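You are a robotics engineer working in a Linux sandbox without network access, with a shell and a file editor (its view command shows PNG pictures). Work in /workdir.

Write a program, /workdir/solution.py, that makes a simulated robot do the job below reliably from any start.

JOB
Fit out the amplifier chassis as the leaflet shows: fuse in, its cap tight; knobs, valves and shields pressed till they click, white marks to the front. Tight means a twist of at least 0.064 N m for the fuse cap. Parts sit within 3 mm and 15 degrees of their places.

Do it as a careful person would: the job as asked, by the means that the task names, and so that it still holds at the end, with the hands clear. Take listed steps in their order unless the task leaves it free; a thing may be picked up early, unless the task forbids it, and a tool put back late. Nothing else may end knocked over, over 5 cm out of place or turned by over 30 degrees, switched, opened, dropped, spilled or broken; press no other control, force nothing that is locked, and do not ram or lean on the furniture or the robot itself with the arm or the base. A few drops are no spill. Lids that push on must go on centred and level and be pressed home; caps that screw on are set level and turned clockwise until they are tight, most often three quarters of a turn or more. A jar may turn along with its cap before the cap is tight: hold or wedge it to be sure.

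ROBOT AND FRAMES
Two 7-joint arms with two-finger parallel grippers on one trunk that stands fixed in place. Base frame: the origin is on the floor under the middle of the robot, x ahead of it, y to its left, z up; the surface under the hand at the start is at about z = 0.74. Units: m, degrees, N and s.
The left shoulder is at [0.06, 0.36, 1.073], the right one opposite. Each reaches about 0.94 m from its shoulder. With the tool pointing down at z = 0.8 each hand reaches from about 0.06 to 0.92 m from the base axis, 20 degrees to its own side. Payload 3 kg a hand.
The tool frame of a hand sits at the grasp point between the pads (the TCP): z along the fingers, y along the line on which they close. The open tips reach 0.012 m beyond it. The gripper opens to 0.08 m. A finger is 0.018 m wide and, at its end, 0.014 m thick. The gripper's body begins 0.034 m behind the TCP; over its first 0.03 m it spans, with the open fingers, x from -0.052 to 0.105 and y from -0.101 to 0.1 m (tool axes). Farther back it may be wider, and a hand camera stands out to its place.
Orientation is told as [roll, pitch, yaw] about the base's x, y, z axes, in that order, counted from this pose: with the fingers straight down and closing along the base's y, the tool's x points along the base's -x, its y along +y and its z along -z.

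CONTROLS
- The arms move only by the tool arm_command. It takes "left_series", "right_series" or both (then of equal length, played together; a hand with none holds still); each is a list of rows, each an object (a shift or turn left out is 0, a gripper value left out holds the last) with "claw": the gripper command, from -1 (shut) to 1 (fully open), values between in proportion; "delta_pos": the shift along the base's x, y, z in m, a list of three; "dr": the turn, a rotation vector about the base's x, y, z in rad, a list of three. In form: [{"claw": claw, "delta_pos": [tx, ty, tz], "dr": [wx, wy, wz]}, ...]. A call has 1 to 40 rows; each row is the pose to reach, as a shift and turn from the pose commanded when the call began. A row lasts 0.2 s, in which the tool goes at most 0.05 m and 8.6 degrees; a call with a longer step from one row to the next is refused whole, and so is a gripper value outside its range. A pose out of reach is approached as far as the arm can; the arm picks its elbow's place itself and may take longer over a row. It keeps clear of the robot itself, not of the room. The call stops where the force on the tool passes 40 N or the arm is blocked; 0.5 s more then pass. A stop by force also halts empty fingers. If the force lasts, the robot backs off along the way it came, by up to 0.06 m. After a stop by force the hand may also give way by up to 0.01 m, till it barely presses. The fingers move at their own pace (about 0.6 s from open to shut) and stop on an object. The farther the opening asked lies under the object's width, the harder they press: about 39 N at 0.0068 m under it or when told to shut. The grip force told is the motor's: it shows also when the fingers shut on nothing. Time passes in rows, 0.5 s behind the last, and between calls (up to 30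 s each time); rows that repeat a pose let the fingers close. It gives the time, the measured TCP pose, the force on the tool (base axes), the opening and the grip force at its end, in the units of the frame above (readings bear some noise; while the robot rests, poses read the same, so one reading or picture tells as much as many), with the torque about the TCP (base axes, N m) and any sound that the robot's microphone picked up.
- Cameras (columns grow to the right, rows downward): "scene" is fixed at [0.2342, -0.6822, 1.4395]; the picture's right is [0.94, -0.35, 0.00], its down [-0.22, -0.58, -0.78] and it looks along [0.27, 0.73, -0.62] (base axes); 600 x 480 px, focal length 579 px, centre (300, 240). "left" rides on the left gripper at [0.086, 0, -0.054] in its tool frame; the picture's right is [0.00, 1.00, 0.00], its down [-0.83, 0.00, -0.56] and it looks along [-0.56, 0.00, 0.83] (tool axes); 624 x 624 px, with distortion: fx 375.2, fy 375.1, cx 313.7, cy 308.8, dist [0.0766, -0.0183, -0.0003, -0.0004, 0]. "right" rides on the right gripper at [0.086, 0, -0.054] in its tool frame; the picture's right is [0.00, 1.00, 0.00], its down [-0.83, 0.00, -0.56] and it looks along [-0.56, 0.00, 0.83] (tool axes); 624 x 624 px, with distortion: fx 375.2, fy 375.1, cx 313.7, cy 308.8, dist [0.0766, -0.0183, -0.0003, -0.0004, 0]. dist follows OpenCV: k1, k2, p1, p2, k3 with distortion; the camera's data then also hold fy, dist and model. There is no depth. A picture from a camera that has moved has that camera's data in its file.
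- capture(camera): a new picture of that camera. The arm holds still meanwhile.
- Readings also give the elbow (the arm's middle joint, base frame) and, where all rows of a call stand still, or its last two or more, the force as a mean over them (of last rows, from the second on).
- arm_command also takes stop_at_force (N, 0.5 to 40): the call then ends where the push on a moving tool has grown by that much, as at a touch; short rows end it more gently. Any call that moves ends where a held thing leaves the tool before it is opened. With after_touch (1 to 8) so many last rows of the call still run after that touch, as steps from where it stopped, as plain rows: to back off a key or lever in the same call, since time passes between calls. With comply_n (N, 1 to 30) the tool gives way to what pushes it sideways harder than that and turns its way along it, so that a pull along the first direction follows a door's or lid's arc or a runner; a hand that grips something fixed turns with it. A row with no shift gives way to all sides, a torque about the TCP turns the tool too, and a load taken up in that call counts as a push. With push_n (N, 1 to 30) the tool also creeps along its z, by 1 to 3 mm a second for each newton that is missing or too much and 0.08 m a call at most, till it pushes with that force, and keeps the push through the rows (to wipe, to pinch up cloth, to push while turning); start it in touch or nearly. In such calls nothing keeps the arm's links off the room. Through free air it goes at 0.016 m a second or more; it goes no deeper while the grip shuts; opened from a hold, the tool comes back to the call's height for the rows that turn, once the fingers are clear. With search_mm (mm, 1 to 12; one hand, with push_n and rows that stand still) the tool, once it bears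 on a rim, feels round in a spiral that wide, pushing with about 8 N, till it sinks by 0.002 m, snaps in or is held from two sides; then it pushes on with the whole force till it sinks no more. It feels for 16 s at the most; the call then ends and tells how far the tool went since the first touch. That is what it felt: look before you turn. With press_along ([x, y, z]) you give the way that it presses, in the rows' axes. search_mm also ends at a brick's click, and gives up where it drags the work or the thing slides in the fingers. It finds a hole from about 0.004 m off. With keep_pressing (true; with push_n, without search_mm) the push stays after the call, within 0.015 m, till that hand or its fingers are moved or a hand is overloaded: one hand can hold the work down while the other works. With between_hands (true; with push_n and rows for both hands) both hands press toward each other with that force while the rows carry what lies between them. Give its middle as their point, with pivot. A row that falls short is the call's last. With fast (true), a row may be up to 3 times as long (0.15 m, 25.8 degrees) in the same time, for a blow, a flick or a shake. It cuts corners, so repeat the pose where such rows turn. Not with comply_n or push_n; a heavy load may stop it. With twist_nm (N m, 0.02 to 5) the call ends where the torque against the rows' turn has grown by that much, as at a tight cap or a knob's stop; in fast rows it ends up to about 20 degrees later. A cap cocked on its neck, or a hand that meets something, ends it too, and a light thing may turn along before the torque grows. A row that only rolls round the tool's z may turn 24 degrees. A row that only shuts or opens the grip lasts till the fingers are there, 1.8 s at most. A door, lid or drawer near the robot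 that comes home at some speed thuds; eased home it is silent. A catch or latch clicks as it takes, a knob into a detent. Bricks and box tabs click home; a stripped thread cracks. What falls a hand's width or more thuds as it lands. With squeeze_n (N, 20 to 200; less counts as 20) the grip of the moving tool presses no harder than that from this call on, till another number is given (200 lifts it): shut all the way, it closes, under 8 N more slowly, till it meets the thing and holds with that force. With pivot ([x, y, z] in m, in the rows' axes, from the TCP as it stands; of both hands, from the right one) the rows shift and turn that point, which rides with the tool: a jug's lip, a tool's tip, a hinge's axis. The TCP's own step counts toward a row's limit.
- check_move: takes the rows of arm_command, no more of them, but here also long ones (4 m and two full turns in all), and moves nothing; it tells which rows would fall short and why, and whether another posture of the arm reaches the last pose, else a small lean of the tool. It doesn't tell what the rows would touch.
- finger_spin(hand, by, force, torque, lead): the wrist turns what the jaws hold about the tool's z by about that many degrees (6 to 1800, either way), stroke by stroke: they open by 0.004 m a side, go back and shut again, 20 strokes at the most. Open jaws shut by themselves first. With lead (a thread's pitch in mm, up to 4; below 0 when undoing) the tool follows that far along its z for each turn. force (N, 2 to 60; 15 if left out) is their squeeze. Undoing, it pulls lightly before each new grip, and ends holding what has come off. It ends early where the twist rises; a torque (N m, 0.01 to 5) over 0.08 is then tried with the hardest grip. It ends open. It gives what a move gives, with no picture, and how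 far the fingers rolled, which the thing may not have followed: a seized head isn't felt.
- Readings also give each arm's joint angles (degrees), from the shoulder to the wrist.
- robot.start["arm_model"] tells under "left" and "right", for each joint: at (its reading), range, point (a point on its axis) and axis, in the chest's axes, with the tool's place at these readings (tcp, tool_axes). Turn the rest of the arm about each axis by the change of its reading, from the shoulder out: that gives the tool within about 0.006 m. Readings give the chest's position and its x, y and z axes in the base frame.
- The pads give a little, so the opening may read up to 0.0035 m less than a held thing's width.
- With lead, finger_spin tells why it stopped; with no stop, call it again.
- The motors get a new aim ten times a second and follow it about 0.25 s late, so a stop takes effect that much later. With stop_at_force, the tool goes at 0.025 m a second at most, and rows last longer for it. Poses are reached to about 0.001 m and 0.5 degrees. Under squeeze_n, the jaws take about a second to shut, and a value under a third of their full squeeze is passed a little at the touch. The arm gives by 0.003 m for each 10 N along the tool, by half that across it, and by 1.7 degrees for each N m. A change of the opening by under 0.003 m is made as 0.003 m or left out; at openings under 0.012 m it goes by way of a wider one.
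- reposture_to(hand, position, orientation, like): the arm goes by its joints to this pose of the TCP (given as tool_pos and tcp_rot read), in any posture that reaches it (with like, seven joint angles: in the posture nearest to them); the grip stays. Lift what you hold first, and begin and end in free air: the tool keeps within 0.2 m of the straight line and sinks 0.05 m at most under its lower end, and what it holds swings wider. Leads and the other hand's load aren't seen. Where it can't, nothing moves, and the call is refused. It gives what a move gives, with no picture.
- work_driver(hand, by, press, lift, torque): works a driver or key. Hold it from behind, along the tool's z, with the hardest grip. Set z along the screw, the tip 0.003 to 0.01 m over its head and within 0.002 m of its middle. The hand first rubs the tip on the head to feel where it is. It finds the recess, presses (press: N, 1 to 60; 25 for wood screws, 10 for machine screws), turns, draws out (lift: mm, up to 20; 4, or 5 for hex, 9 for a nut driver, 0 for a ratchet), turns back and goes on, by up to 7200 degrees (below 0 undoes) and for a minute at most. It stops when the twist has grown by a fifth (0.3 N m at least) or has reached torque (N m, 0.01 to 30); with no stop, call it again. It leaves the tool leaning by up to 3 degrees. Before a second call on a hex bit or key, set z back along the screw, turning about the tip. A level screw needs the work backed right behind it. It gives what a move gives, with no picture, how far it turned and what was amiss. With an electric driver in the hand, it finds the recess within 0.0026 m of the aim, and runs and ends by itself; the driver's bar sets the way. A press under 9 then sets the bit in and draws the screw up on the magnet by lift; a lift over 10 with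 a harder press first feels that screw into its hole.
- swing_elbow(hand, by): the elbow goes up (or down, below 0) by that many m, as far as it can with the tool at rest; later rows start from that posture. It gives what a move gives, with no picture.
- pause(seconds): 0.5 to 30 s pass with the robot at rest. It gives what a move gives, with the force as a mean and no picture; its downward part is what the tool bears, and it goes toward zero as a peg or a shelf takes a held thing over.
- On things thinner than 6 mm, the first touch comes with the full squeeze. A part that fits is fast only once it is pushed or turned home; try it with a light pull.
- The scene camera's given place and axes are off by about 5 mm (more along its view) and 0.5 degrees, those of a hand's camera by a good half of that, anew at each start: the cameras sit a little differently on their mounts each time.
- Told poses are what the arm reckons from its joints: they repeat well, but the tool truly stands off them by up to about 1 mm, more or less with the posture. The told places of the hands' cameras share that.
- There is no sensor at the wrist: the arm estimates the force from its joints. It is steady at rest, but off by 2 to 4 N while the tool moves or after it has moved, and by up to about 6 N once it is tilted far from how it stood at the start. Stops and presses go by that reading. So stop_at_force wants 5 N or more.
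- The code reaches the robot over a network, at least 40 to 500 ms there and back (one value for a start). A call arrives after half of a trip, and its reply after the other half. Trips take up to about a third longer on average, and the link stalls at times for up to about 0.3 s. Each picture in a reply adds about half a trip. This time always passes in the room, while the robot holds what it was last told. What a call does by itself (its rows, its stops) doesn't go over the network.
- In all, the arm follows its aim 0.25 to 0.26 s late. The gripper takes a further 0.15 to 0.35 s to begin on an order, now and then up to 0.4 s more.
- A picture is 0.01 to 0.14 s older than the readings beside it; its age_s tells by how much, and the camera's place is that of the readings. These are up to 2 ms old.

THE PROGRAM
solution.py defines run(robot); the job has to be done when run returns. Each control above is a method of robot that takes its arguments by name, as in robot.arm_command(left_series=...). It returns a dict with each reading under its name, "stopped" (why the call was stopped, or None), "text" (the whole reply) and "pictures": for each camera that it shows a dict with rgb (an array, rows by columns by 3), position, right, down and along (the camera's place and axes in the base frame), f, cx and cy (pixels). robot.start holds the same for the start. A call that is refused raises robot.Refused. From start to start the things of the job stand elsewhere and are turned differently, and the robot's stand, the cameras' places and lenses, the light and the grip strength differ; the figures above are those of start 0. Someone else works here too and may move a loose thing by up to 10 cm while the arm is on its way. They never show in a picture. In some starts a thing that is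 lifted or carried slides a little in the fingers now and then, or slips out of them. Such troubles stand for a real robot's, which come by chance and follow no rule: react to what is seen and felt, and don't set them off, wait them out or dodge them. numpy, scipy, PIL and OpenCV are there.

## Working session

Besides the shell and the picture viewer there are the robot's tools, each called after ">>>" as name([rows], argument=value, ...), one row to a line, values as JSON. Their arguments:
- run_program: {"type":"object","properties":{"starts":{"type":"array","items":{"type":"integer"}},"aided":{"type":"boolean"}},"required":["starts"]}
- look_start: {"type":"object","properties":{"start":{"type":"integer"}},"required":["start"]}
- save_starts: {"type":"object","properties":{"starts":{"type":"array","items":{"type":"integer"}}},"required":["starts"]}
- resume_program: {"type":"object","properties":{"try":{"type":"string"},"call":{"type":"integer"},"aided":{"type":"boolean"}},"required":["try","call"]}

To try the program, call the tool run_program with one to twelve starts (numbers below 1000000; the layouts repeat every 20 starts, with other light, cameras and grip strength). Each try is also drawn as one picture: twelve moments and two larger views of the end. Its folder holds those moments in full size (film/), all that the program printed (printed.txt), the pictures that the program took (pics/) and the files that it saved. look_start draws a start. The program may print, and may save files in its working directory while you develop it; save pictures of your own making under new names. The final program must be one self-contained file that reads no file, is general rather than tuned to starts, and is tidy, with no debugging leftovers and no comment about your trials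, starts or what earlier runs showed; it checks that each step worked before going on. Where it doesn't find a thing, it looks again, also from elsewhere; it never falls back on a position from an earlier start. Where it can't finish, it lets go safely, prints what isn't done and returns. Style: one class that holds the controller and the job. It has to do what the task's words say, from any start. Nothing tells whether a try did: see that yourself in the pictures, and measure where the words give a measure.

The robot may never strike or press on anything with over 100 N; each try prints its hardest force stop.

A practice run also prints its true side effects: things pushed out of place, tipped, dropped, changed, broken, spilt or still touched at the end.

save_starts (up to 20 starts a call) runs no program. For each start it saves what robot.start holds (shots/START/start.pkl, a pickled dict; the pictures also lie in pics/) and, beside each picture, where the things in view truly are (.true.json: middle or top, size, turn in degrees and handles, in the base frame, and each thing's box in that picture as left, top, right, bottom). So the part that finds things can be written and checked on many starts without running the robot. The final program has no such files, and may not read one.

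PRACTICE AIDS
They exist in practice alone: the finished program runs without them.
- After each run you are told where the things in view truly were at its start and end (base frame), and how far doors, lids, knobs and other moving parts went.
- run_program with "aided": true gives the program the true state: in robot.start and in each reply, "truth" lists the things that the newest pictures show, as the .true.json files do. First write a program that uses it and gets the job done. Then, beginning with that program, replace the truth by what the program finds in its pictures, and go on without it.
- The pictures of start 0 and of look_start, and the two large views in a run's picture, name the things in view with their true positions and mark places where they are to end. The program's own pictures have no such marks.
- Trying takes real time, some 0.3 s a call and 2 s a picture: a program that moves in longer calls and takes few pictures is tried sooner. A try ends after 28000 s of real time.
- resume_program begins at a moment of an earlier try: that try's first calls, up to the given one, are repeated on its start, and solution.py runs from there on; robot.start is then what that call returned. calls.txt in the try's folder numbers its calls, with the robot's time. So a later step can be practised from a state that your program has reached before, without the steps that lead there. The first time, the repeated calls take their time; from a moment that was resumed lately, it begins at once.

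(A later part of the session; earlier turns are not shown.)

```bash
cd /workdir && wc -l dev/see.py dev/act.py dev/debug.py && cat dev/build.sh && cat dev/act.py
```

```text
  505 dev/see.py
  639 dev/act.py
  127 dev/debug.py
 1271 total
cd /workdir; cat dev/see.py dev/act.py > dev/core.py
if [ "$1" = final ]; then cp dev/core.py solution.py; else cat dev/core.py dev/debug.py $@ > solution.py; fi
python -m pyflakes dev/core.py 2>/dev/null; python -c "
import ast;ast.parse(open('solution.py').read())
import sys; sys.path.insert(0,'dev'); import core; print(len(core.BODY),len(core.FINGER))"


SHOULDERS = {"left": np.array([0.06, 0.36, 1.073]), "right": np.array([0.06, -0.36, 1.073])}
PARKED = {"left": np.array([0.40, 0.50, 1.10, 0, 0, 0]), "right": np.array([0.40, -0.50, 1.10, 0, 0, 0])}
LEAFLET = [block((0.15 + 0.025 * k, 0.45), (-0.45, 0.45), (TABLE, 0.80 + 0.055 * k)) for k in range(5)]
RISE = np.array([0, 0, 1.0, 0, 0, 0])
YAWS = np.arange(-260, 261, 10.0)
POSTURE = [0, 0, 0, 120, 0, 60, 0]
TIP_GAP = 0.0028
TIGHT = 0.08


def shell(*spans, step=0.007):
    points = block(*[np.linspace(a, b, int((b - a) / step) + 2) for a, b in spans])
    return points[((points == points.min(0)) | (points == points.max(0))).any(1) & (points[:, 2] > points[:, 2].min())]


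BODY = np.vstack([shell((-0.02, 0.02), (-0.102, 0.102), (-0.075, -0.034)), shell((-0.052, -0.02), (-0.03, 0.03), (-0.082, -0.045)),
                  shell((0.078, 0.111), (-0.016, 0.016), (-0.083, -0.049)), shell((0.02, 0.08), (-0.008, 0.008), (-0.1, -0.07)),
                  lathe([(0.046, z) for z in (-0.107, -0.15, -0.2, -0.25)], 24)])
FINGER = shell((-0.01, 0.01), (0, 0.014), (-0.034, 0.012), step=0.005)
FINGER[:, 1] *= np.interp(FINGER[:, 2], (-0.022, 0.012), (1.86, 1))


def fingers(opening):
    finger = FINGER + (0, opening / 2, 0)
    return np.vstack([finger, finger * (1, -1, 1)])


def matrix(poses):
    """The tool's frames at poses given as position, roll, pitch and yaw."""
    poses = np.asarray(poses, float)
    frames = np.tile(np.eye(4), (*poses.shape[:-1], 1, 1))
    frames[..., :3, :3] = Rotation.from_euler("xyz", poses[..., 3:], degrees=True).as_matrix() * (-1, 1, -1)
    frames[..., :3, 3] = poses[..., :3]
    return frames


def heading(direction):
    return np.degrees(np.arctan2(direction[..., 1], direction[..., 0]))


def strain(hand, poses):
    """How awkward each pose is for the arm; infinite beyond its reach."""
    along = matrix(poses)[..., :3, 2]
    arm = poses[..., :3] - 0.207 * along - SHOULDERS[hand]
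    span = np.hypot((arm * along).sum(-1), np.linalg.norm(np.cross(arm, along), axis=-1) - 0.088)
    twist = np.abs((heading(arm) - poses[..., 5]) * (1 if hand == "right" else -1) + 45)
    cost = 20 * np.maximum(span - 0.62, 0) + np.maximum(twist - 130, 0) / 30 + np.abs(poses[..., 5]) / 180
    return np.where((span < 0.712) & (twist < 160), cost, np.inf)


def clearance(poses, points, tops):
    """How far the lowest of these points of the hand stays above the map at each pose."""
    points = carry(matrix(poses), points)
    return (points[..., 2] - level(tops, points)).min(-1)


def hardship(hand, poses, opening, maps):
    """The strain and pitch of each pose, plus a cost for coming near the obstacles in the maps (of growing margin)."""
    cost = strain(hand, poses) + np.abs(poses[:, 4]) / 25 + (poses[:, 4] / 30) ** 2
    possible = np.isfinite(cost)
    if possible.any():
        points = carry(matrix(poses[possible]), np.vstack([BODY, fingers(opening)]))
        for tops, penalty in zip(maps, (np.inf, 1.5, 1)):
            cost[possible] += np.where((points[..., 2] < level(tops, points)).any(1), penalty, 0)
    return cost


def gripped(tool, pose):
    """The part's pose in the tool's frame, centred between the pads as they force it to be."""
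    grip = np.linalg.inv(tool) @ pose
    along = grip[:3, 2] * (1, 0, 1) / np.linalg.norm(grip[[0, 2], 2])
    across = np.cross(along, grip[:3, 0])
    across /= np.linalg.norm(across)
    grip[:3] = np.c_[np.cross(across, along), across, along, grip[:3, 3] * (1, 0, 1)]
    return grip


def lean(grip):
    """The tool's pitch at which the part stands upright."""
    return np.degrees(np.arctan2(grip[0, 2], -grip[2, 2]))


def placing(grip, foot, pitch, yaws):
    """The tool's poses that put the held part's foot there."""
    poses = np.array([(0, 0, 0, 0, pitch, yaw) for yaw in yaws], float)
    poses[:, :3] = foot - (matrix(poses) @ grip)[:, :3, 3]
    return poses


def mark_yaw(grip, front):
    """The tool's yaw at which the upright part's white mark points along front."""
    return wrap(heading(front) - heading((matrix((0, 0, 0, 0, lean(grip), 0)) @ grip)[:3, 0]))


class Fitter:
    """Fits out the amplifier chassis with two arms, guided by the hands' cameras."""

    def __init__(self, robot):
        self.robot, self.state = robot, robot.start
        self.aim = {hand: np.r_[self.state[hand + "_tool_pos"], self.state[hand + "_tcp_rot"]] for hand in SHOULDERS}
        self.opening = dict.fromkeys(SHOULDERS, 0.08)
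        self.lens = {hand: np.zeros(6) for hand in SHOULDERS}
        self.grips_seen = dict.fromkeys(SHOULDERS, 0)
        self.offset = np.zeros(6)  # from the tool's reading to its place as the last picture has it
        self.bench = self.chassis = None
        self.loose, self.fitted, self.mirages, self.barred = [], [], [], []
        self.held = self.grip = None
        self.clicked = False

    # What stands where

    def fixed(self):
        return [carry(self.bench, piece) for piece in BENCH] + [carry(self.chassis, piece) for piece in [CASE] + FITTINGS]

    def others(self, part):
        return [other for other in self.loose + self.fitted if other is not part and other is not self.held]

    def obstacles(self, part=None):
        return self.fixed() + [carry(self.bench, piece) for piece in LEAFLET] + [solid(other) for other in self.others(part)]

    def maps(self, part=None):
        return [relief(self.obstacles(part), margin) for margin in (0.002, 0.005, 0.009)]

    def forget(self, part):
        self.loose = [other for other in self.loose if other is not part]

    def seat(self, place, height):
        return carry(self.chassis, [(*place, height)])[0]

    def front(self):
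        return -self.chassis[:3, 0]

    # Moving

    def measured(self, hand):
        pose = np.r_[self.state[hand + "_tool_pos"], self.state[hand + "_tcp_rot"]]
        pose[5] = self.aim[hand][5] + wrap(pose[5] - self.aim[hand][5])
        return pose

    def width(self, hand):
        return self.state[hand + "_gripper_width"]

    def holding(self, hand):
        return self.width(hand) > self.held.kind.width / 2

    def path(self, start, goals, step, turn=8.0):
        poses = []
        for goal in goals:
            count = int(max(np.linalg.norm(goal[:3] - start[:3]) / step, np.linalg.norm(goal[3:] - start[3:]) / turn)) + 1
            poses += list(np.linspace(start, goal, count + 1)[1:])
            start = goal
        return poses

    def rows(self, hand, poses):
        turns = Rotation.from_matrix(matrix(poses)[:, :3, :3] @ matrix(self.aim[hand])[:3, :3].T).as_rotvec()
        return [{"delta_pos": (pose[:3] - self.aim[hand][:3]).tolist(), "dr": turn.tolist()} for pose, turn in zip(poses, turns)]

    def send(self, hand, poses, opening=None, **options):
        """Plays the poses as one call, and tells whether the hand got to the last."""
        rows = self.rows(hand, poses)
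        if opening is not None:
            self.opening[hand] = min(opening, 0.08)
            rows = [dict(row, claw=self.opening[hand] / 0.04 - 1) for row in rows]
        self.state = self.robot.arm_command(**{hand + "_series": rows}, **options)
        self.clicked |= "snap" in self.state["text"]
        self.aim[hand] = poses[-1].copy()
        error = self.measured(hand) - poses[-1]
        arrived = not self.state["stopped"] and np.linalg.norm(error[:3]) < 0.003 and np.abs(error[3:]).max() < 2
        if not arrived or "push_n" in options:
            self.aim[hand] += error
        return arrived

    def move(self, hand, *goals, step=0.045, **options):
        poses = self.path(self.aim[hand], goals, step)
        return all(self.send(hand, poses[k:k + 40], **options) for k in range(0, len(poses), 40))

    def hold(self, hand, rows=1, **options):
        return self.send(hand, [self.aim[hand]] * rows, **options)

    def rise(self, hand, by=0.04):
        goal = self.measured(hand) + by * RISE
        return any(self.move(hand, goal, step=0.02) for _ in range(2))

    def route(self, hand, start, goal):
        """Up, across above everything in the way, and down."""
        points = np.vstack([BODY, fingers(self.opening[hand]), fingers(0.08)] + ([carry(self.grip, self.held.kind.hull)] if self.held else []))
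        flat = np.array([start] + self.path(start, [goal], 0.012, 4)) * (1 - RISE)
        height = 0.003 - clearance(flat, points, np.maximum(relief(self.obstacles(), 0.012), PLATE + 0.024)).min()
        return [flat[0] + max(height, start[2]) * RISE, flat[-1] + max(height, goal[2]) * RISE, goal]

    def park(self, hand):
        if np.linalg.norm((self.aim[hand] - PARKED[hand])[:3]) > 0.03:
            self.move(hand, *self.route(hand, self.aim[hand], PARKED[hand]))

    def make_room(self, hand):
        self.park("left" if hand == "right" else "right")

    def unwind(self, hand):
        """Brings an arm whose shoulder has wound up back to its plain posture, and tells whether it did."""
        if np.abs(self.state[hand + "_joint angles"])[[0, 2]].max() < 100:
            return False
        self.park(hand)
        try:
            self.state = self.robot.reposture_to(hand=hand, position=PARKED[hand][:3].tolist(), orientation=[0, 0, 0], like=POSTURE)
        except self.robot.Refused:
            return False
        self.aim[hand] = PARKED[hand].copy()
        return True

    def travel(self, hand, goal, opening=None):
        self.make_room(hand)
        for _ in range(2):
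            up, across, down = self.route(hand, self.aim[hand], goal)
            if opening is None:
                arrived = self.move(hand, up, across, down)
            else:
                arrived = (up[2] - self.aim[hand][2] < 0.002 or self.move(hand, up)) and self.move(hand, across, down, opening=opening)
            if arrived or "out of reach" not in self.state["text"] or not self.unwind(hand):
                break
        return arrived

    def reachable(self, hand, goals):
        self.make_room(hand)
        poses = self.path(self.aim[hand], goals, 0.3, 60)
        return "every row is in reach" in self.robot.check_move(**{hand + "_series": self.rows(hand, poses)})["text"]

    # Looking

    def picture(self, hand, subject=None):
        """A new picture, with the fingers blanked out, and also the parts in front of the subject under the hand."""
        view = make_view(self.robot.capture(camera=hand)["pictures"][hand], self.width(hand))
        mask_fingers(mounted(view, self.lens[hand]))
        self.offset = np.r_[view.tool[:3, 3] - self.measured(hand)[:3], 0, 0, 0]
        view.ground = relief(self.fixed())
        classify(view, self.chassis)
        if subject:
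            near = np.linalg.norm((view.tool[:3, 3] - view.eye)[:2]) - 0.015
            view.free *= uncovered(view, [solid(part) for part in self.others(subject) if np.linalg.norm((part.pose[:3, 3] - view.eye)[:2]) < near], 3)
        return view

    def look(self, hand, eye, pitch, yaw=0):
        """A picture from this place, or from as near it as the arm gets."""
        pose = np.array([0, 0, 0, 0, pitch, yaw], float)
        pose[:3] = eye - (matrix(pose) @ MOUNT)[:3, 3]
        for _ in range(40):
            if np.isinf(strain(hand, pose)):
                inward = (SHOULDERS[hand] - pose[:3])[:2]
                pose[:2] += 0.005 * inward / np.linalg.norm(inward)
        self.travel(hand, pose, opening=None if self.held else 0.08)
        return self.picture(hand)

    def survey(self, hand, x=-0.16, ys=(0.33, 0.18, 0.03), pitch=15):
        side = 1 if hand == "left" else -1
        return [self.look(hand, carry(self.bench, [(x, side * y, 1.05)])[0], pitch, heading(self.bench[:3, 0])) for y in ys]

    def locate(self, hand, view, frame=None, reach=0.005):
        """Brings the chassis' frame in line with the ticks in this picture, and tells whether it shows any."""
        frame, _, ticks = calibrate([view], self.chassis if frame is None else frame, self.lens[hand], 1, reach)
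        if ticks >= 2:
            for part in self.fitted:
                part.pose = frame @ np.linalg.inv(self.chassis) @ part.pose
            self.chassis = frame
        return ticks >= 2

    def relocate(self, hand):
        """Finds the chassis anew from above."""
        view = self.look(hand, self.seat((-0.16, 0), 1.08), 5)
        return self.locate(hand, view, find_chassis([view])[0], 0.012)

    def get_bearings(self):
        """Finds the chassis, calibrates both hands' cameras on it and lists the parts."""
        views = [make_view(self.state["pictures"][hand], 0.08) for hand in SHOULDERS]
        self.chassis, score = find_chassis(views)
        for hand, shoulder in SHOULDERS.items():
            self.bench = self.chassis
            if score < 0.6:
                views.append(self.look(hand, (0.38, shoulder[1] / 2, 1.22), 5))
                self.chassis, score = find_chassis(views)
        views = []
        for hand in SHOULDERS:
            mine = self.calibrate_camera(hand)
            if not mine:
                return False
            views += mine
        for view in views:
            view.ground = relief(self.fixed())
            classify(view, self.chassis)
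        self.take_stock(views)
        return True

    def calibrate_camera(self, hand):
        """Fits the camera's seat on its mount to pictures of the chassis from several sides, and returns these."""
        side = 1 if hand == "left" else -1
        for attempt in range(3):
            self.bench = self.chassis
            views = self.survey(hand, x=-0.16 - 0.04 * attempt)
            frame, score = find_chassis(views)
            if score > 0.6:
                self.chassis = self.bench = frame
            for yaw in (-80 * side, 30 * side):
                views.append(self.look(hand, self.seat((-0.03, 0.02 + 0.02 * side), 0.98) - 0.1 * upright(UP, yaw)[:3, 0], -5, yaw))
            frame, lens, ticks = calibrate(views, self.chassis, self.lens[hand], 0, 0.012)
            if ticks >= 15:
                self.chassis, self.bench, self.lens[hand] = frame, frame, lens
                return [mounted(view, lens) for view in views]
        return []

    def take_stock(self, views):
        """Checks the loose parts against the pictures, and looks in them for those that are missing."""
        self.loose = [part for part in self.loose if observe(views, part, 2) > 0.3]
        mirages = [a for a, b in combinations(self.mirages, 2) if np.linalg.norm(middle(a.kind, a.pose) - middle(b.kind, b.pose)) < 0.015]
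        for anywhere in (False, True):
            known = self.loose + self.fitted
< truncated lines 326-385 >
...sable]) / 15)[:min(np.isfinite(costs).sum(), 150 if final else 12)]
            for cost, k in zip(costs[ranks], usable[ranks]):
                grip, yaws = grips[k], YAWS if final else YAWS[::2]
                if final and kind.marked:
                    yaws = mark_yaw(grip, self.front()) + np.array([-360, 0, 360])
                    cost += 3 * np.clip(0.6 - grip[0, 0], 0, 0.5)
                for foot in feet:
                    puts = placing(grip, foot, pitches[k], yaws) if final else self.puts(kind, grip, foot, pitches[k], yaws, ground)
                    totals = cost + hardship(hand, puts, kind.width + 0.008, maps) + np.abs(yaws - takes[k, 5]) / 360
                    found += [Item(cost=total, hand=hand, take=takes[k], put=put, grip=grip, way=way, final=final)
                              for total, put in zip(totals, puts) if total < np.inf]
        return sorted(found, key=lambda transfer: transfer.cost)

    def plans(self, part, place, maps, stops):
        """First transfers that lead to the seat by way of so many stops on the bench."""
        if not stops:
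            if attitude(part.pose) == "standing":
                yield from self.transfers(part, [self.seat(place, part.kind.release)], "standing", maps, True)[:40:4]
            return
        for way in ("standing", "lying")[:stops]:
            feet = self.stations(part) + (way == "lying") * part.kind.radius * UP
            tried = []
            for transfer in self.transfers(part, feet, way, maps, False):
                pose = matrix(transfer.put) @ transfer.grip
                turn = pose[:3, 2 if way == "lying" else 0] * (way == "lying" or part.kind.marked)
                if len(tried) < 10 and all(np.linalg.norm(pose[:3, 3] - foot) > 0.03 or np.linalg.norm(turn - other) > 0.7 for foot, other in tried):
                    tried.append((pose[:3, 3], turn))
                    if next(self.plans(Item(name=part.name, kind=part.kind, pose=pose), place, maps, stops - 1), None):
                        yield transfer

    def plan(self, part, place):
        maps = self.maps(part)
        for hand in SHOULDERS:
            self.unwind(hand)
        for stops in range(3):
            for transfer in self.plans(part, place, maps, stops):
                take, put = transfer.take, transfer.put
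                if self.reachable(transfer.hand, [take + 0.1 * RISE, take, take + 0.1 * RISE, put + 0.07 * RISE, put]):
                    return transfer
        return None

    def stance(self, hand, point, reach, opening, span, part):
        """The easiest pose with the tool's axis on this point, this far beyond the TCP, that leaves room for so many steps clockwise."""
        maps, options = self.maps(part), []
        for pitch in (0, -5, -10, -20, -30):
            poses = placing(upright(reach * UP), point, pitch, YAWS)
            costs = np.convolve(hardship(hand, poses, opening, maps) + np.abs(YAWS - self.aim[hand][5]) / 180, np.ones(span + 1), "valid")
            options += zip(costs, poses[span:])
        cost, pose = min(options, key=lambda option: option[0])
        return pose - self.offset if cost < np.inf else None

    # Handling

    def approach(self, part, transfer):
        """Goes down over the part under the camera's eye, and tells whether it rests as planned."""
        hand, kind, planned, views = transfer.hand, part.kind, part.pose, []
        for height, slack in ((0.10, 0.012), (0.035, 0.004)):
            before = middle(kind, part.pose)
            pose = transfer.take + height * RISE + np.r_[before - middle(kind, planned), 0, 0, 0]
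            if not (self.move(hand, pose) if views else self.travel(hand, pose, kind.width + 0.014)):
                self.barred.append(transfer)
                return False
            views.append(self.picture(hand, part))
            if observe(views[-1:], part, 250 * slack) < 0.3 or np.linalg.norm(middle(kind, part.pose) - before) > slack:
                self.forget(part)
                self.mirages.append(part)
                self.robot.pause(seconds=3)
                return False
        observe(views, part, 1)
        turn = (part.pose[:3, :3] * planned[:3, :3]).sum(0)[0 if kind.marked and attitude(planned) == "standing" else 2]
        return np.linalg.norm(middle(kind, part.pose) - middle(kind, planned)) < 0.005 and turn > 0.99

    def take(self, part, transfer):
        """Grips the part, and measures how it sits in the fingers and how these sit before the camera."""
        hand, kind, prone = transfer.hand, part.kind, attitude(part.pose) == "lying"
        grasps = self.grasps(part, [transfer.take[4]], relief(self.fixed()))
        pose = grasps[np.abs(grasps[:, 5] - transfer.take[5]).argmin()] - self.offset - prone * max(0.006 - kind.radius, 0) * RISE
        self.move(hand, pose + 0.03 * RISE, pose, step=0.01, stop_at_force=10)
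        if np.linalg.norm((self.measured(hand) - pose)[:3]) > 0.003:
            self.barred.append(transfer)
            self.rise(hand)
            return False
        self.hold(hand, opening=0.0)
        self.held, self.grip = part, gripped(matrix(self.measured(hand) + self.offset), part.pose)
        if abs(self.width(hand) - kind.width) > min(0.004, kind.width / 2):
            self.let_go(hand)
            self.forget(part)
            self.mirages.append(part)
            return False
        view = self.picture(hand, part)
        pivot = (view.tool[:3, 3] - part.pose[:3, 3]) @ part.pose[:3, 2]
        pose = refine([view], kind, view.tool @ self.grip, (0.7, 0.7, 0.3 * prone, 0, prone, 0, 3), FINE, pivot, jaw_axes(view), faces=False)
        self.grip = gripped(view.tool, pose)
        self.grips_seen[hand] += 1
        self.lens[hand][0] -= (carry(pose, [pivot * UP])[0] - view.tool[:3, 3]) @ view.tool[:3, 1] / self.grips_seen[hand]
        return True

    def let_go(self, hand):
        """Opens the fingers and lifts them clear; a part that has left them before is struck off the list."""
        part = self.held
        if self.holding(hand):
            part.pose = matrix(self.measured(hand) + self.offset) @ self.grip
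        else:
            self.forget(part)
        self.hold(hand, opening=max(self.width(hand), part.kind.width) + 0.008)
        self.held = self.grip = None
        self.rise(hand)

    def check_grip(self, hand):
        """Looks at the held part, which may have slipped in the fingers; returns the picture, or None if the part is gone."""
        if not self.holding(hand):
            return None
        view = self.picture(hand, self.held)
        self.grip = gripped(view.tool, track_held(view, self.held.kind, view.tool @ self.grip))
        return view

    def foot_height(self, hand):
        return (matrix(self.measured(hand) + self.offset) @ self.grip)[2, 3]

    def set_down(self, hand, put, way):
        """Puts the held part down on the bench, till it touches."""
        part, foot = self.held, (matrix(put) @ self.grip)[:3, 3]
        if self.travel(hand, put + 0.02 * RISE) and self.check_grip(hand) and way == "standing":
            foot[2] = level(relief(self.fixed()), foot)
            put = placing(self.grip, foot, lean(self.grip), [put[5]])[0] - self.offset
        if self.holding(hand) and self.move(hand, put + 0.012 * RISE):
            self.move(hand, put - 0.002 * RISE, step=0.002, stop_at_force=5)
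        self.let_go(hand)
        if way == "standing":
            part.pose = upright(np.r_[part.pose[:2, 3], foot[2]], heading(part.pose[:3, 0]))

    def lay_aside(self, hand):
        """Stands the held part on the handiest free spot."""
        kind, ground = self.held.kind, relief(self.fixed())
        puts = np.vstack([self.puts(kind, self.grip, foot, lean(self.grip), YAWS, ground) for foot in self.stations(self.held)])
        costs = hardship(hand, puts, kind.width + 0.008, self.maps()) + np.abs(puts[:, 5] - self.aim[hand][5]) / 180
        self.set_down(hand, puts[costs.argmin()], "standing")

    def lined_up(self, place, yaw):
        """The pose in which the held part stands in its seat, its mark to the front if the hand has room for that; None if it has none."""
        kind, tops = self.held.kind, relief(self.obstacles(), 0.001)
        yaws = [yaw + wrap(mark_yaw(self.grip, self.front()) - yaw) * kind.marked, yaw]
        poses = placing(self.grip, self.seat(place, kind.release), lean(self.grip), yaws)
        return next(iter(poses[clearance(poses, np.vstack([BODY, fingers(kind.width + 0.008)]), tops) > 0] - self.offset), None)

    def enter(self, hand, place, yaw):
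        """Lines the held part up over its seat and feels it in, as far as it goes without force."""
        kind = self.held.kind
        hover = (level(relief(self.obstacles()), self.seat(place, 0)) + 0.014 - kind.release) * RISE
        for looks in range(4):
            pose = self.lined_up(place, yaw)
            if pose is None:
                return False
            if looks == 3 or looks and np.linalg.norm((pose + hover - self.aim[hand]) / (0.0015, 0.0015, 0.003, 2, 2, 6)) < 1:
                break
            view = (self.move if looks else self.travel)(hand, pose + hover) and self.check_grip(hand)
            if not view:
                return False
            if not self.locate(hand, view) and not looks:
                self.relocate(hand)
                pose = self.lined_up(place, yaw)
                if pose is None or not self.travel(hand, pose + hover):
                    return False
        self.clicked = False
        self.move(hand, pose + hover, pose, step=0.002, stop_at_force=6)
        for options in (dict(rows=5, push_n=8), dict(rows=3, push_n=10, search_mm=5)):
            if self.holding(hand) and self.foot_height(hand) > kind.rim - 0.003:
                self.hold(hand, press_along=[0, 0, -1], **options)
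        return self.holding(hand) and self.foot_height(hand) < kind.rim - 0.003

    def seated(self, hand, part, place, height):
        """Looks whether the released part stands on its place, its foot no higher than this, with its mark to the front."""
        view, kind = self.picture(hand, part), part.kind
        self.locate(hand, view)
        poses = np.array([upright(self.seat(place, z), heading(part.pose[:3, 0])) for z in np.arange(kind.home - 0.001, kind.rim + 0.004, 0.001)])
        pose = refine([view], kind, poses[quality([view], kind, poses, paint=False).argmax()], (0.3, 0.3, 0.5, 0.3, 0.3, 0, 0), FINE, paint=False, faces=False)
        if kind.marked:
            pose = refine([view], kind, find_mark([view], kind, pose, 0.3), (0.3, 0.3, 0.3, 0.3, 0.3, 0, 3), FINE[3:], faces=False)
        part.pose = upright(self.seat(place, pose[2, 3]), heading(pose[:3, 0]))
        askew = abs(wrap(heading(pose[:3, 0]) - heading(self.front()))) * kind.marked
        return quality([view], kind, pose[None])[0] > 0.3 and pose[2, 3] < height + 0.002 and askew < 9

    def press(self, hand, part, place):
        """Pushes on the part's top with the shut fingertips till it clicks."""
        pose = self.stance(hand, self.seat(place, part.kind.release + part.kind.length), 0.013, 0.0, 0, part)
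        if pose is None:
            return False
        for force in (28, 36):
            if not self.clicked and self.travel(hand, pose + 0.018 * RISE, opening=0.0) and self.move(hand, pose + 0.004 * RISE):
                self.move(hand, pose - 0.022 * RISE, step=0.0012, stop_at_force=force)
                self.rise(hand, 0.02)
        part.pose = upright(self.seat(place, part.kind.home if self.clicked else part.kind.release), heading(part.pose[:3, 0]))
        return self.clicked

    def twist(self, hand, start, turn, opening):
        """Turns the cap clockwise in one stroke; tells the twist that it bore at the end, which falls away as the fingers open."""
        if not self.move(hand, start, step=0.02):
            return 0.0
        self.hold(hand, opening=0.0)
        self.move(hand, start - (0, 0, turn / 60000, 0, 0, turn))
        borne = self.state[hand + "_wrist_torque"][2]
        self.hold(hand, opening=opening)
        return borne - self.state[hand + "_wrist_torque"][2]

    def tighten(self, hand, part, place):
        """Screws the cap down by half turns, until it withstands two short strokes in a row with more than the twist asked for."""
        opening, tight = part.kind.width + 0.009, False
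        start = self.stance(hand, self.seat(place, part.kind.home + part.kind.grip), 0, opening, 6, part)
        if start is None or not self.travel(hand, start + 0.03 * RISE, opening):
            return False
        for _ in range(10):
            for _ in range(3):
                self.twist(hand, start, 60, opening)
            tight = all(self.twist(hand, start, turn, opening) > TIGHT for turn in (5, 3))
            if tight:
                break
        self.rise(hand)
        return tight

    def carry_over(self, part, place, transfer):
        """Does one transfer, and tells whether it has left the part in its seat."""
        hand = transfer.hand
        if not (self.approach(part, transfer) and self.take(part, transfer)):
            return False
        if not transfer.final:
            self.set_down(hand, transfer.put, transfer.way)
            return False
        entered = any(self.holding(hand) and self.enter(hand, place, transfer.put[5]) for _ in range(3))
        if entered or not self.holding(hand):
            self.let_go(hand)
        else:
            self.lay_aside(hand)
        return entered and (part.name == "shield" or self.seated(hand, part, place, part.kind.release))

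    def fit(self, name, place):
        """Brings a part of this kind to its place and makes it fast; after a mishap it starts over from where the part is."""
        self.mirages, self.barred = [], []
        for _ in range(14):
            part = self.search(name)
            transfer = part and self.plan(part, place)
            if not transfer:
                return False
            hand = transfer.hand
            if self.carry_over(part, place, transfer) and (name in ("fuse", "fuse cap") or self.press(hand, part, place)):
                self.forget(part)
                self.fitted.append(part)
                return name != "fuse cap" or self.tighten(hand, part, place) and self.seated(hand, part, place, part.kind.home)
        return False

    def run(self):
        steps = [(name, place) for name, kind in KINDS.items() for place in kind.places]
        undone = []
        if not self.get_bearings():
            print("Not done: nothing is fitted, the chassis wasn't found.")
            return
        for name, place in steps:
            if any(place == other for _, other in undone) or not self.fit(name, place):
                undone.append((name, place))
        for hand in SHOULDERS:
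            self.park(hand)
        print("Not done: " + ", ".join(name for name, _ in undone) if undone else "All parts are fitted.")


def run(robot):
    Fitter(robot).run()
```

```bash
cd /workdir && sed -n 322,390p dev/act.py; cat dev/debug.py
```

```text
    def search(self, name):
        """The next loose part of this kind; looks for it again, also from elsewhere, if there is none."""
        for stands in ([], [{}], [dict(x=-0.26, ys=(0.36, 0.12), pitch=20), dict(x=0.0, ys=(0.36, 0.12), pitch=25)]):
            if stands:
                self.take_stock([view for hand in SHOULDERS for stand in stands for view in self.survey(hand, **stand)])
            parts = [part for part in self.loose if part.name == name]
            if parts:
                return max(parts, key=lambda part: (part.pose[2, 3] > PLATE - 0.005, attitude(part.pose) == "standing", -part.pose[0, 3]))
        return None

    # Planning

    def grasps(self, part, pitches, ground):
        """The tool's poses that straddle the part near its upper end, raised as far as the fingertips need."""
        kind, way = part.kind, attitude(part.pose)
        point = carry(part.pose, [(kind.length - kind.grip if way == "inverted" else kind.grip) * UP])[0]
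        yaws = heading(part.pose[:3, 2]) + np.arange(-360, 361, 180) if way == "lying" else YAWS
        poses = np.array([(*point, 0, pitch, yaw) for pitch in pitches for yaw in yaws])
        poses[:, 2] += np.clip(TIP_GAP - clearance(poses, fingers(kind.width), ground), 0, 0.015 if way == "lying" else 0.007)
        return poses

    def puts(self, kind, grip, foot, pitch, yaws, ground):
        """The tool's poses that put the held part down there, raised as far as the fingertips need."""
        poses = placing(grip, foot, pitch, yaws)
        poses[:, 2] += np.clip(TIP_GAP - clearance(poses, fingers(kind.width), ground), 0, 0.008)
        return poses

    def stations(self, part):
        """Free level spots on the board and the chassis to set a part down on."""
        solids = self.obstacles(part)
        spots = carry(self.bench, block(np.arange(-0.165, 0.09, 0.005), np.arange(-0.33, 0.33, 0.005), [0]))
        spots[:, 2] = level(relief(solids), spots)
        around = level(relief(solids, 0.001), spots[:, None] + lathe([(r, 0) for r in (0.008, 0.016, part.kind.radius + 0.008)]))
        spots = spots[(np.ptp(around, axis=1) < 0.001) & (np.abs(spots[:, 2:] - (BOARD, PLATE)).min(1) < 0.001)]
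        cramped = level(relief(solids, 0.045), spots) > spots[:, 2] + 0.02
        spots, chosen = spots[np.argsort(cramped + np.linalg.norm((spots - self.seat((-0.16, 0), 0))[:, :2], axis=1))], []
        while len(spots) and len(chosen) < 12:
            chosen.append(spots[0])
            spots = spots[np.linalg.norm(spots - spots[0], axis=1) > 0.06]
        return np.array(chosen)

    def transfers(self, part, feet, way, maps, final):
        """The ways to take the part and put it down standing or lying with its foot at one of these points, the easiest first."""
        kind, ground, found = part.kind, relief(self.fixed()), []
        takes = self.grasps(part, (0, -5, -10, -20, -30, 15) if final else np.arange(-50, 56, 5), ground)
        grips = [gripped(tool, part.pose) for tool in matrix(takes)]
        pitches = np.array([lean(grip) - (way == "lying") * np.copysign(90, lean(grip)) for grip in grips])
        usable = np.flatnonzero(np.abs(pitches) < 58)
        for hand in SHOULDERS:
            costs = hardship(hand, takes[usable], kind.width + 0.014, maps)
            for barred in self.barred:
                costs[(barred.hand == hand) & (np.abs(takes[usable] - barred.take) < (0.01, 0.01, 0.01, 1, 8, 15)).all(1)] = np.inf
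            ranks = np.argsort(costs + np.abs(pitches[usable]) / 15)[:min(np.isfinite(costs).sum(), 150 if final else 12)]
            for cost, k in zip(costs[ranks], usable[ranks]):
                grip, yaws = grips[k], YAWS if final else YAWS[::2]
                if final and kind.marked:
                    yaws = mark_yaw(grip, self.front()) + np.array([-360, 0, 360])
                    cost += 3 * np.clip(0.6 - grip[0, 0], 0, 0.5)
                for foot in feet:
                    puts = placing(grip, foot, pitches[k], yaws) if final else self.puts(kind, grip, foot, pitches[k], yaws, ground)
                    totals = cost + hardship(hand, puts, kind.width + 0.008, maps) + np.abs(yaws - takes[k, 5]) / 360
                    found += [Item(cost=total, hand=hand, take=takes[k], put=put, grip=grip, way=way, final=final)
                              for total, put in zip(totals, puts) if total < np.inf]
        return sorted(found, key=lambda transfer: transfer.cost)

    def plans(self, part, place, maps, stops):
        """First transfers that lead to the seat by way of so many stops on the bench."""
        if not stops:


# ---- development add-on
import pickle, time, functools
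np.set_printoptions(precision=2, suppress=True, linewidth=170)
LOG = open("log.txt", "w", buffering=1)
SUMMARY = []
_print = print
def print(*a): _print(*a, file=LOG)
NAMES={'black pointer knob':'black knob','red pointer knob':'red knob','long fuse':'fuse','fuse cap':'fuse cap','small valve':'small valve','valve shield':'shield','rectifier valve':'rectifier','power valve':'power valve'}
def pp(pose): return f"[{' '.join(f'{1000*v:.1f}' for v in pose[:3])} | {' '.join(f'{v:.1f}' for v in pose[3:])}]"
def describe(self, part, pose=None):
    pose = part.pose if pose is None else pose
    c = middle(part.kind, pose); rel = (np.linalg.inv(self.chassis) @ np.r_[c, 1])[:3] * 1000
    tilt = np.degrees(np.arccos(np.clip(pose[2, 2], -1, 1)))
    s = f"{part.name} rel {np.round(rel, 1)} tilt {tilt:.1f} mark {heading(pose[:3, 0 if tilt < 45 else 2]):.0f}"
    T = [t for t in getattr(self, "truth", []) if NAMES.get(t["name"]) == part.name]
    if T:
        t = min(T, key=lambda t: np.linalg.norm(c - t["centre"])); s += f" | err {np.round((c - t['centre']) * 1000, 1)} true tilt {t['tilt']} mark {wrap(t['yaw'] - 90):.0f}"
    return s
def patch(name):
    def deco(f):
        old = getattr(Fitter, name)
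        setattr(Fitter, name, lambda self, *a, **k: f(self, functools.partial(old, self), *a, **k))
    return deco
@patch("send")
def _(self, old, hand, poses, opening=None, **o):
    r = old(hand, poses, opening, **o); st = self.state
    extra = [l for l in st["text"].split("\n") if not l.startswith(("left_", "right_", "chest", "time_s", "left joints", "right joints"))]
    print(f"    t={st['time_s']:.1f} {hand[0]} n{len(poses)} {pp(poses[-1])} err {pp(self.measured(hand) - poses[-1])} F {st[hand + '_wrist_force']} Tz {st[hand + '_wrist_torque'][2]} w {st[hand + '_gripper_width']}", opening if opening is not None else "", o or "", extra or "", "" if r else "NOT")
    if st.get("truth"): self.truth = st["truth"]
    if "heard" in st["text"] and "snap" not in st["text"]: SUMMARY.append(f"t={st['time_s']:.0f} {[l for l in extra if 'heard' in l]}")
    return r
@patch("picture")
def _(self, old, hand, subject=None):
    cap = self.robot.capture
    class Spy:
        def capture(_, camera):
            r = cap(camera=camera); self.last = r
            if r.get("truth"): self.truth = r["truth"]
            return r
    robot, self.robot = self.robot, Spy()
    try: view = old(hand, subject)
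    finally: self.robot = robot
    self.shots = getattr(self, "shots", -1) + 1; self.view = view
    pic = dict(self.last["pictures"][hand]); pic["rgb"] = cv2.imencode(".png", pic["rgb"])[1] if SAVE else None
    pickle.dump(dict(pic=pic, hand=hand, w=view.opening, lens=self.lens[hand], chassis=self.chassis, bench=self.bench, truth=self.last.get("truth"), grip=self.grip,
                     held=self.held and self.held.name, loose=[(p.name, p.pose) for p in self.loose], fitted=[(p.name, p.pose) for p in self.fitted]), open(f"v{self.shots:03d}.pkl", "wb"))
    print(f"    picture {self.shots} offset {self.offset[:3] * 1000}")
    return view
_observe = observe
def observe(views, part, spread):
    q = _observe(views, part, spread); print(f"   observe x{len(views)} q {q:.2f}", describe(ME, part)); return q
_track = track_held
def track_held(view, kind, pose):
    new = _track(view, kind, pose); q = quality([view], kind, new[None], paint=False, faces=False)[0]
    a, b = gripped(view.tool, pose), gripped(view.tool, new)
    d = (b - a)[:3, 3] * 1000; sp = wrap(mark_yaw(b, np.eye(3)[0]) - mark_yaw(a, np.eye(3)[0])) * kind.marked
    print(f"   track q {q:.2f} foot shift {d} lean {lean(a):.1f}->{lean(b):.1f} spin {sp:.1f}", describe(ME, ME.held, new))
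    if np.abs(d).max() > 1.5 or abs(sp) > 5: SUMMARY.append(f"t={ME.state['time_s']:.0f} slid {ME.held.name} {np.round(d, 1)} lean {lean(b) - lean(a):.0f} spin {sp:.0f}")
    return new
_calibrate = calibrate
def calibrate(views, frame, lens, trust, reach):
    r = _calibrate(views, frame, lens, trust, reach)
    print(f"   ticks {r[2]} shift {(r[0] - frame)[:2, 3] * 1000} yaw {heading(r[0][:3, 0]):.2f}", "" if trust else r[1] * 1000); return r
@patch("plan")
def _(self, old, part, place):
    t0 = time.time(); r = old(part, place)
    print(f"  plan {time.time() - t0:.1f}s", describe(self, part), r and f"{r.hand} cost {r.cost:.1f} {r.way} final {r.final} {pp(r.take)} -> {pp(r.put)}")
    self.tries += 1
    return r
@patch("reachable")
def _(self, old, hand, goals):
    r = old(hand, goals)
    if not r: print("   unreachable", hand, pp(goals[1]), pp(goals[-1]))
    return r
@patch("take_stock")
def _(self, old, views):
    t0 = time.time(); old(views); print(f"  stock {time.time() - t0:.0f}s: {len(self.loose)} loose"); SUMMARY.append(f"t={self.state['time_s']:.0f} stock {len(self.loose)}+{len(self.fitted)}")
@patch("fit")
def _(self, old, name, place):
    print("==", name, place); self.tries = 0; r = old(name, place)
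    if not r or self.tries > 1: SUMMARY.append(f"t={self.state['time_s']:.0f} {name} {place} {'ok' if r else 'FAILED'} after {self.tries} plans")
    return r
@patch("seated")
def _(self, old, hand, part, place, height):
    r = old(hand, part, place, height)
    print(f"   seated {r} q {quality([self.view], part.kind, part.pose[None])[0]:.2f} dz {1000 * (part.pose[2, 3] - height):.1f}", describe(self, part))
    if not r: SUMMARY.append(f"t={self.state['time_s']:.0f} not seated {part.name}")
    return r
@patch("take")
def _(self, old, part, transfer):
    l0 = self.lens[transfer.hand][0]; r = old(part, transfer)
    if r: print(f"   took lens {1000 * (self.lens[transfer.hand][0] - l0):.2f} lean {lean(self.grip):.1f}", describe(self, part, self.view.tool @ self.grip))
    else: SUMMARY.append(f"t={self.state['time_s']:.0f} take failed {part.name}")
    return r
@patch("enter")
def _(self, old, hand, place, yaw):
    r = old(hand, place, yaw); t = self.state["text"]
    print(f"   entered {r} foot {1000 * self.foot_height(hand):.1f}")
    SEARCHES.append(self.held.name[:2] + ("s" if "first touch" in t else "") + ("" if r else "!"))
    return r
@patch("press")
def _(self, old, hand, part, place):
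    r = old(hand, part, place)
    if not r: SUMMARY.append(f"t={self.state['time_s']:.0f} no click {part.name}")
    return r
@patch("twist")
def _(self, old, hand, start, turn, opening):
    r = old(hand, start, turn, opening); print(f"   twist {turn}: {r:.2f}")
    if turn < 10 and r > 0.05: SUMMARY.append(f"twist {r:.2f}")
    return r
@patch("unwind")
def _(self, old, hand):
    j = self.state[hand + "_joint angles"]; r = old(hand)
    if r or max(abs(j[0]), abs(j[2])) > 100: print("   unwound", r, hand, j, self.state[hand + "_joint angles"], pp(self.measured(hand))); SEARCHES.append("U" if r else "U!")
    return r
for _name in ("relocate", "lay_aside"):
    patch(_name)(lambda self, old, hand, n=_name: SUMMARY.append(f"t={self.state['time_s']:.0f} {n}") or old(hand))
SEARCHES = []
SAVE = True
def run(robot):
    global ME
    ME = Fitter(robot); t0 = time.time()
    try: ME.run()
    finally:
        _print("; ".join(SUMMARY)); _print(" ".join(SEARCHES), f"| fitted {len(ME.fitted)} sim {ME.state['time_s']:.0f}s real {time.time() - t0:.0f}s")
```

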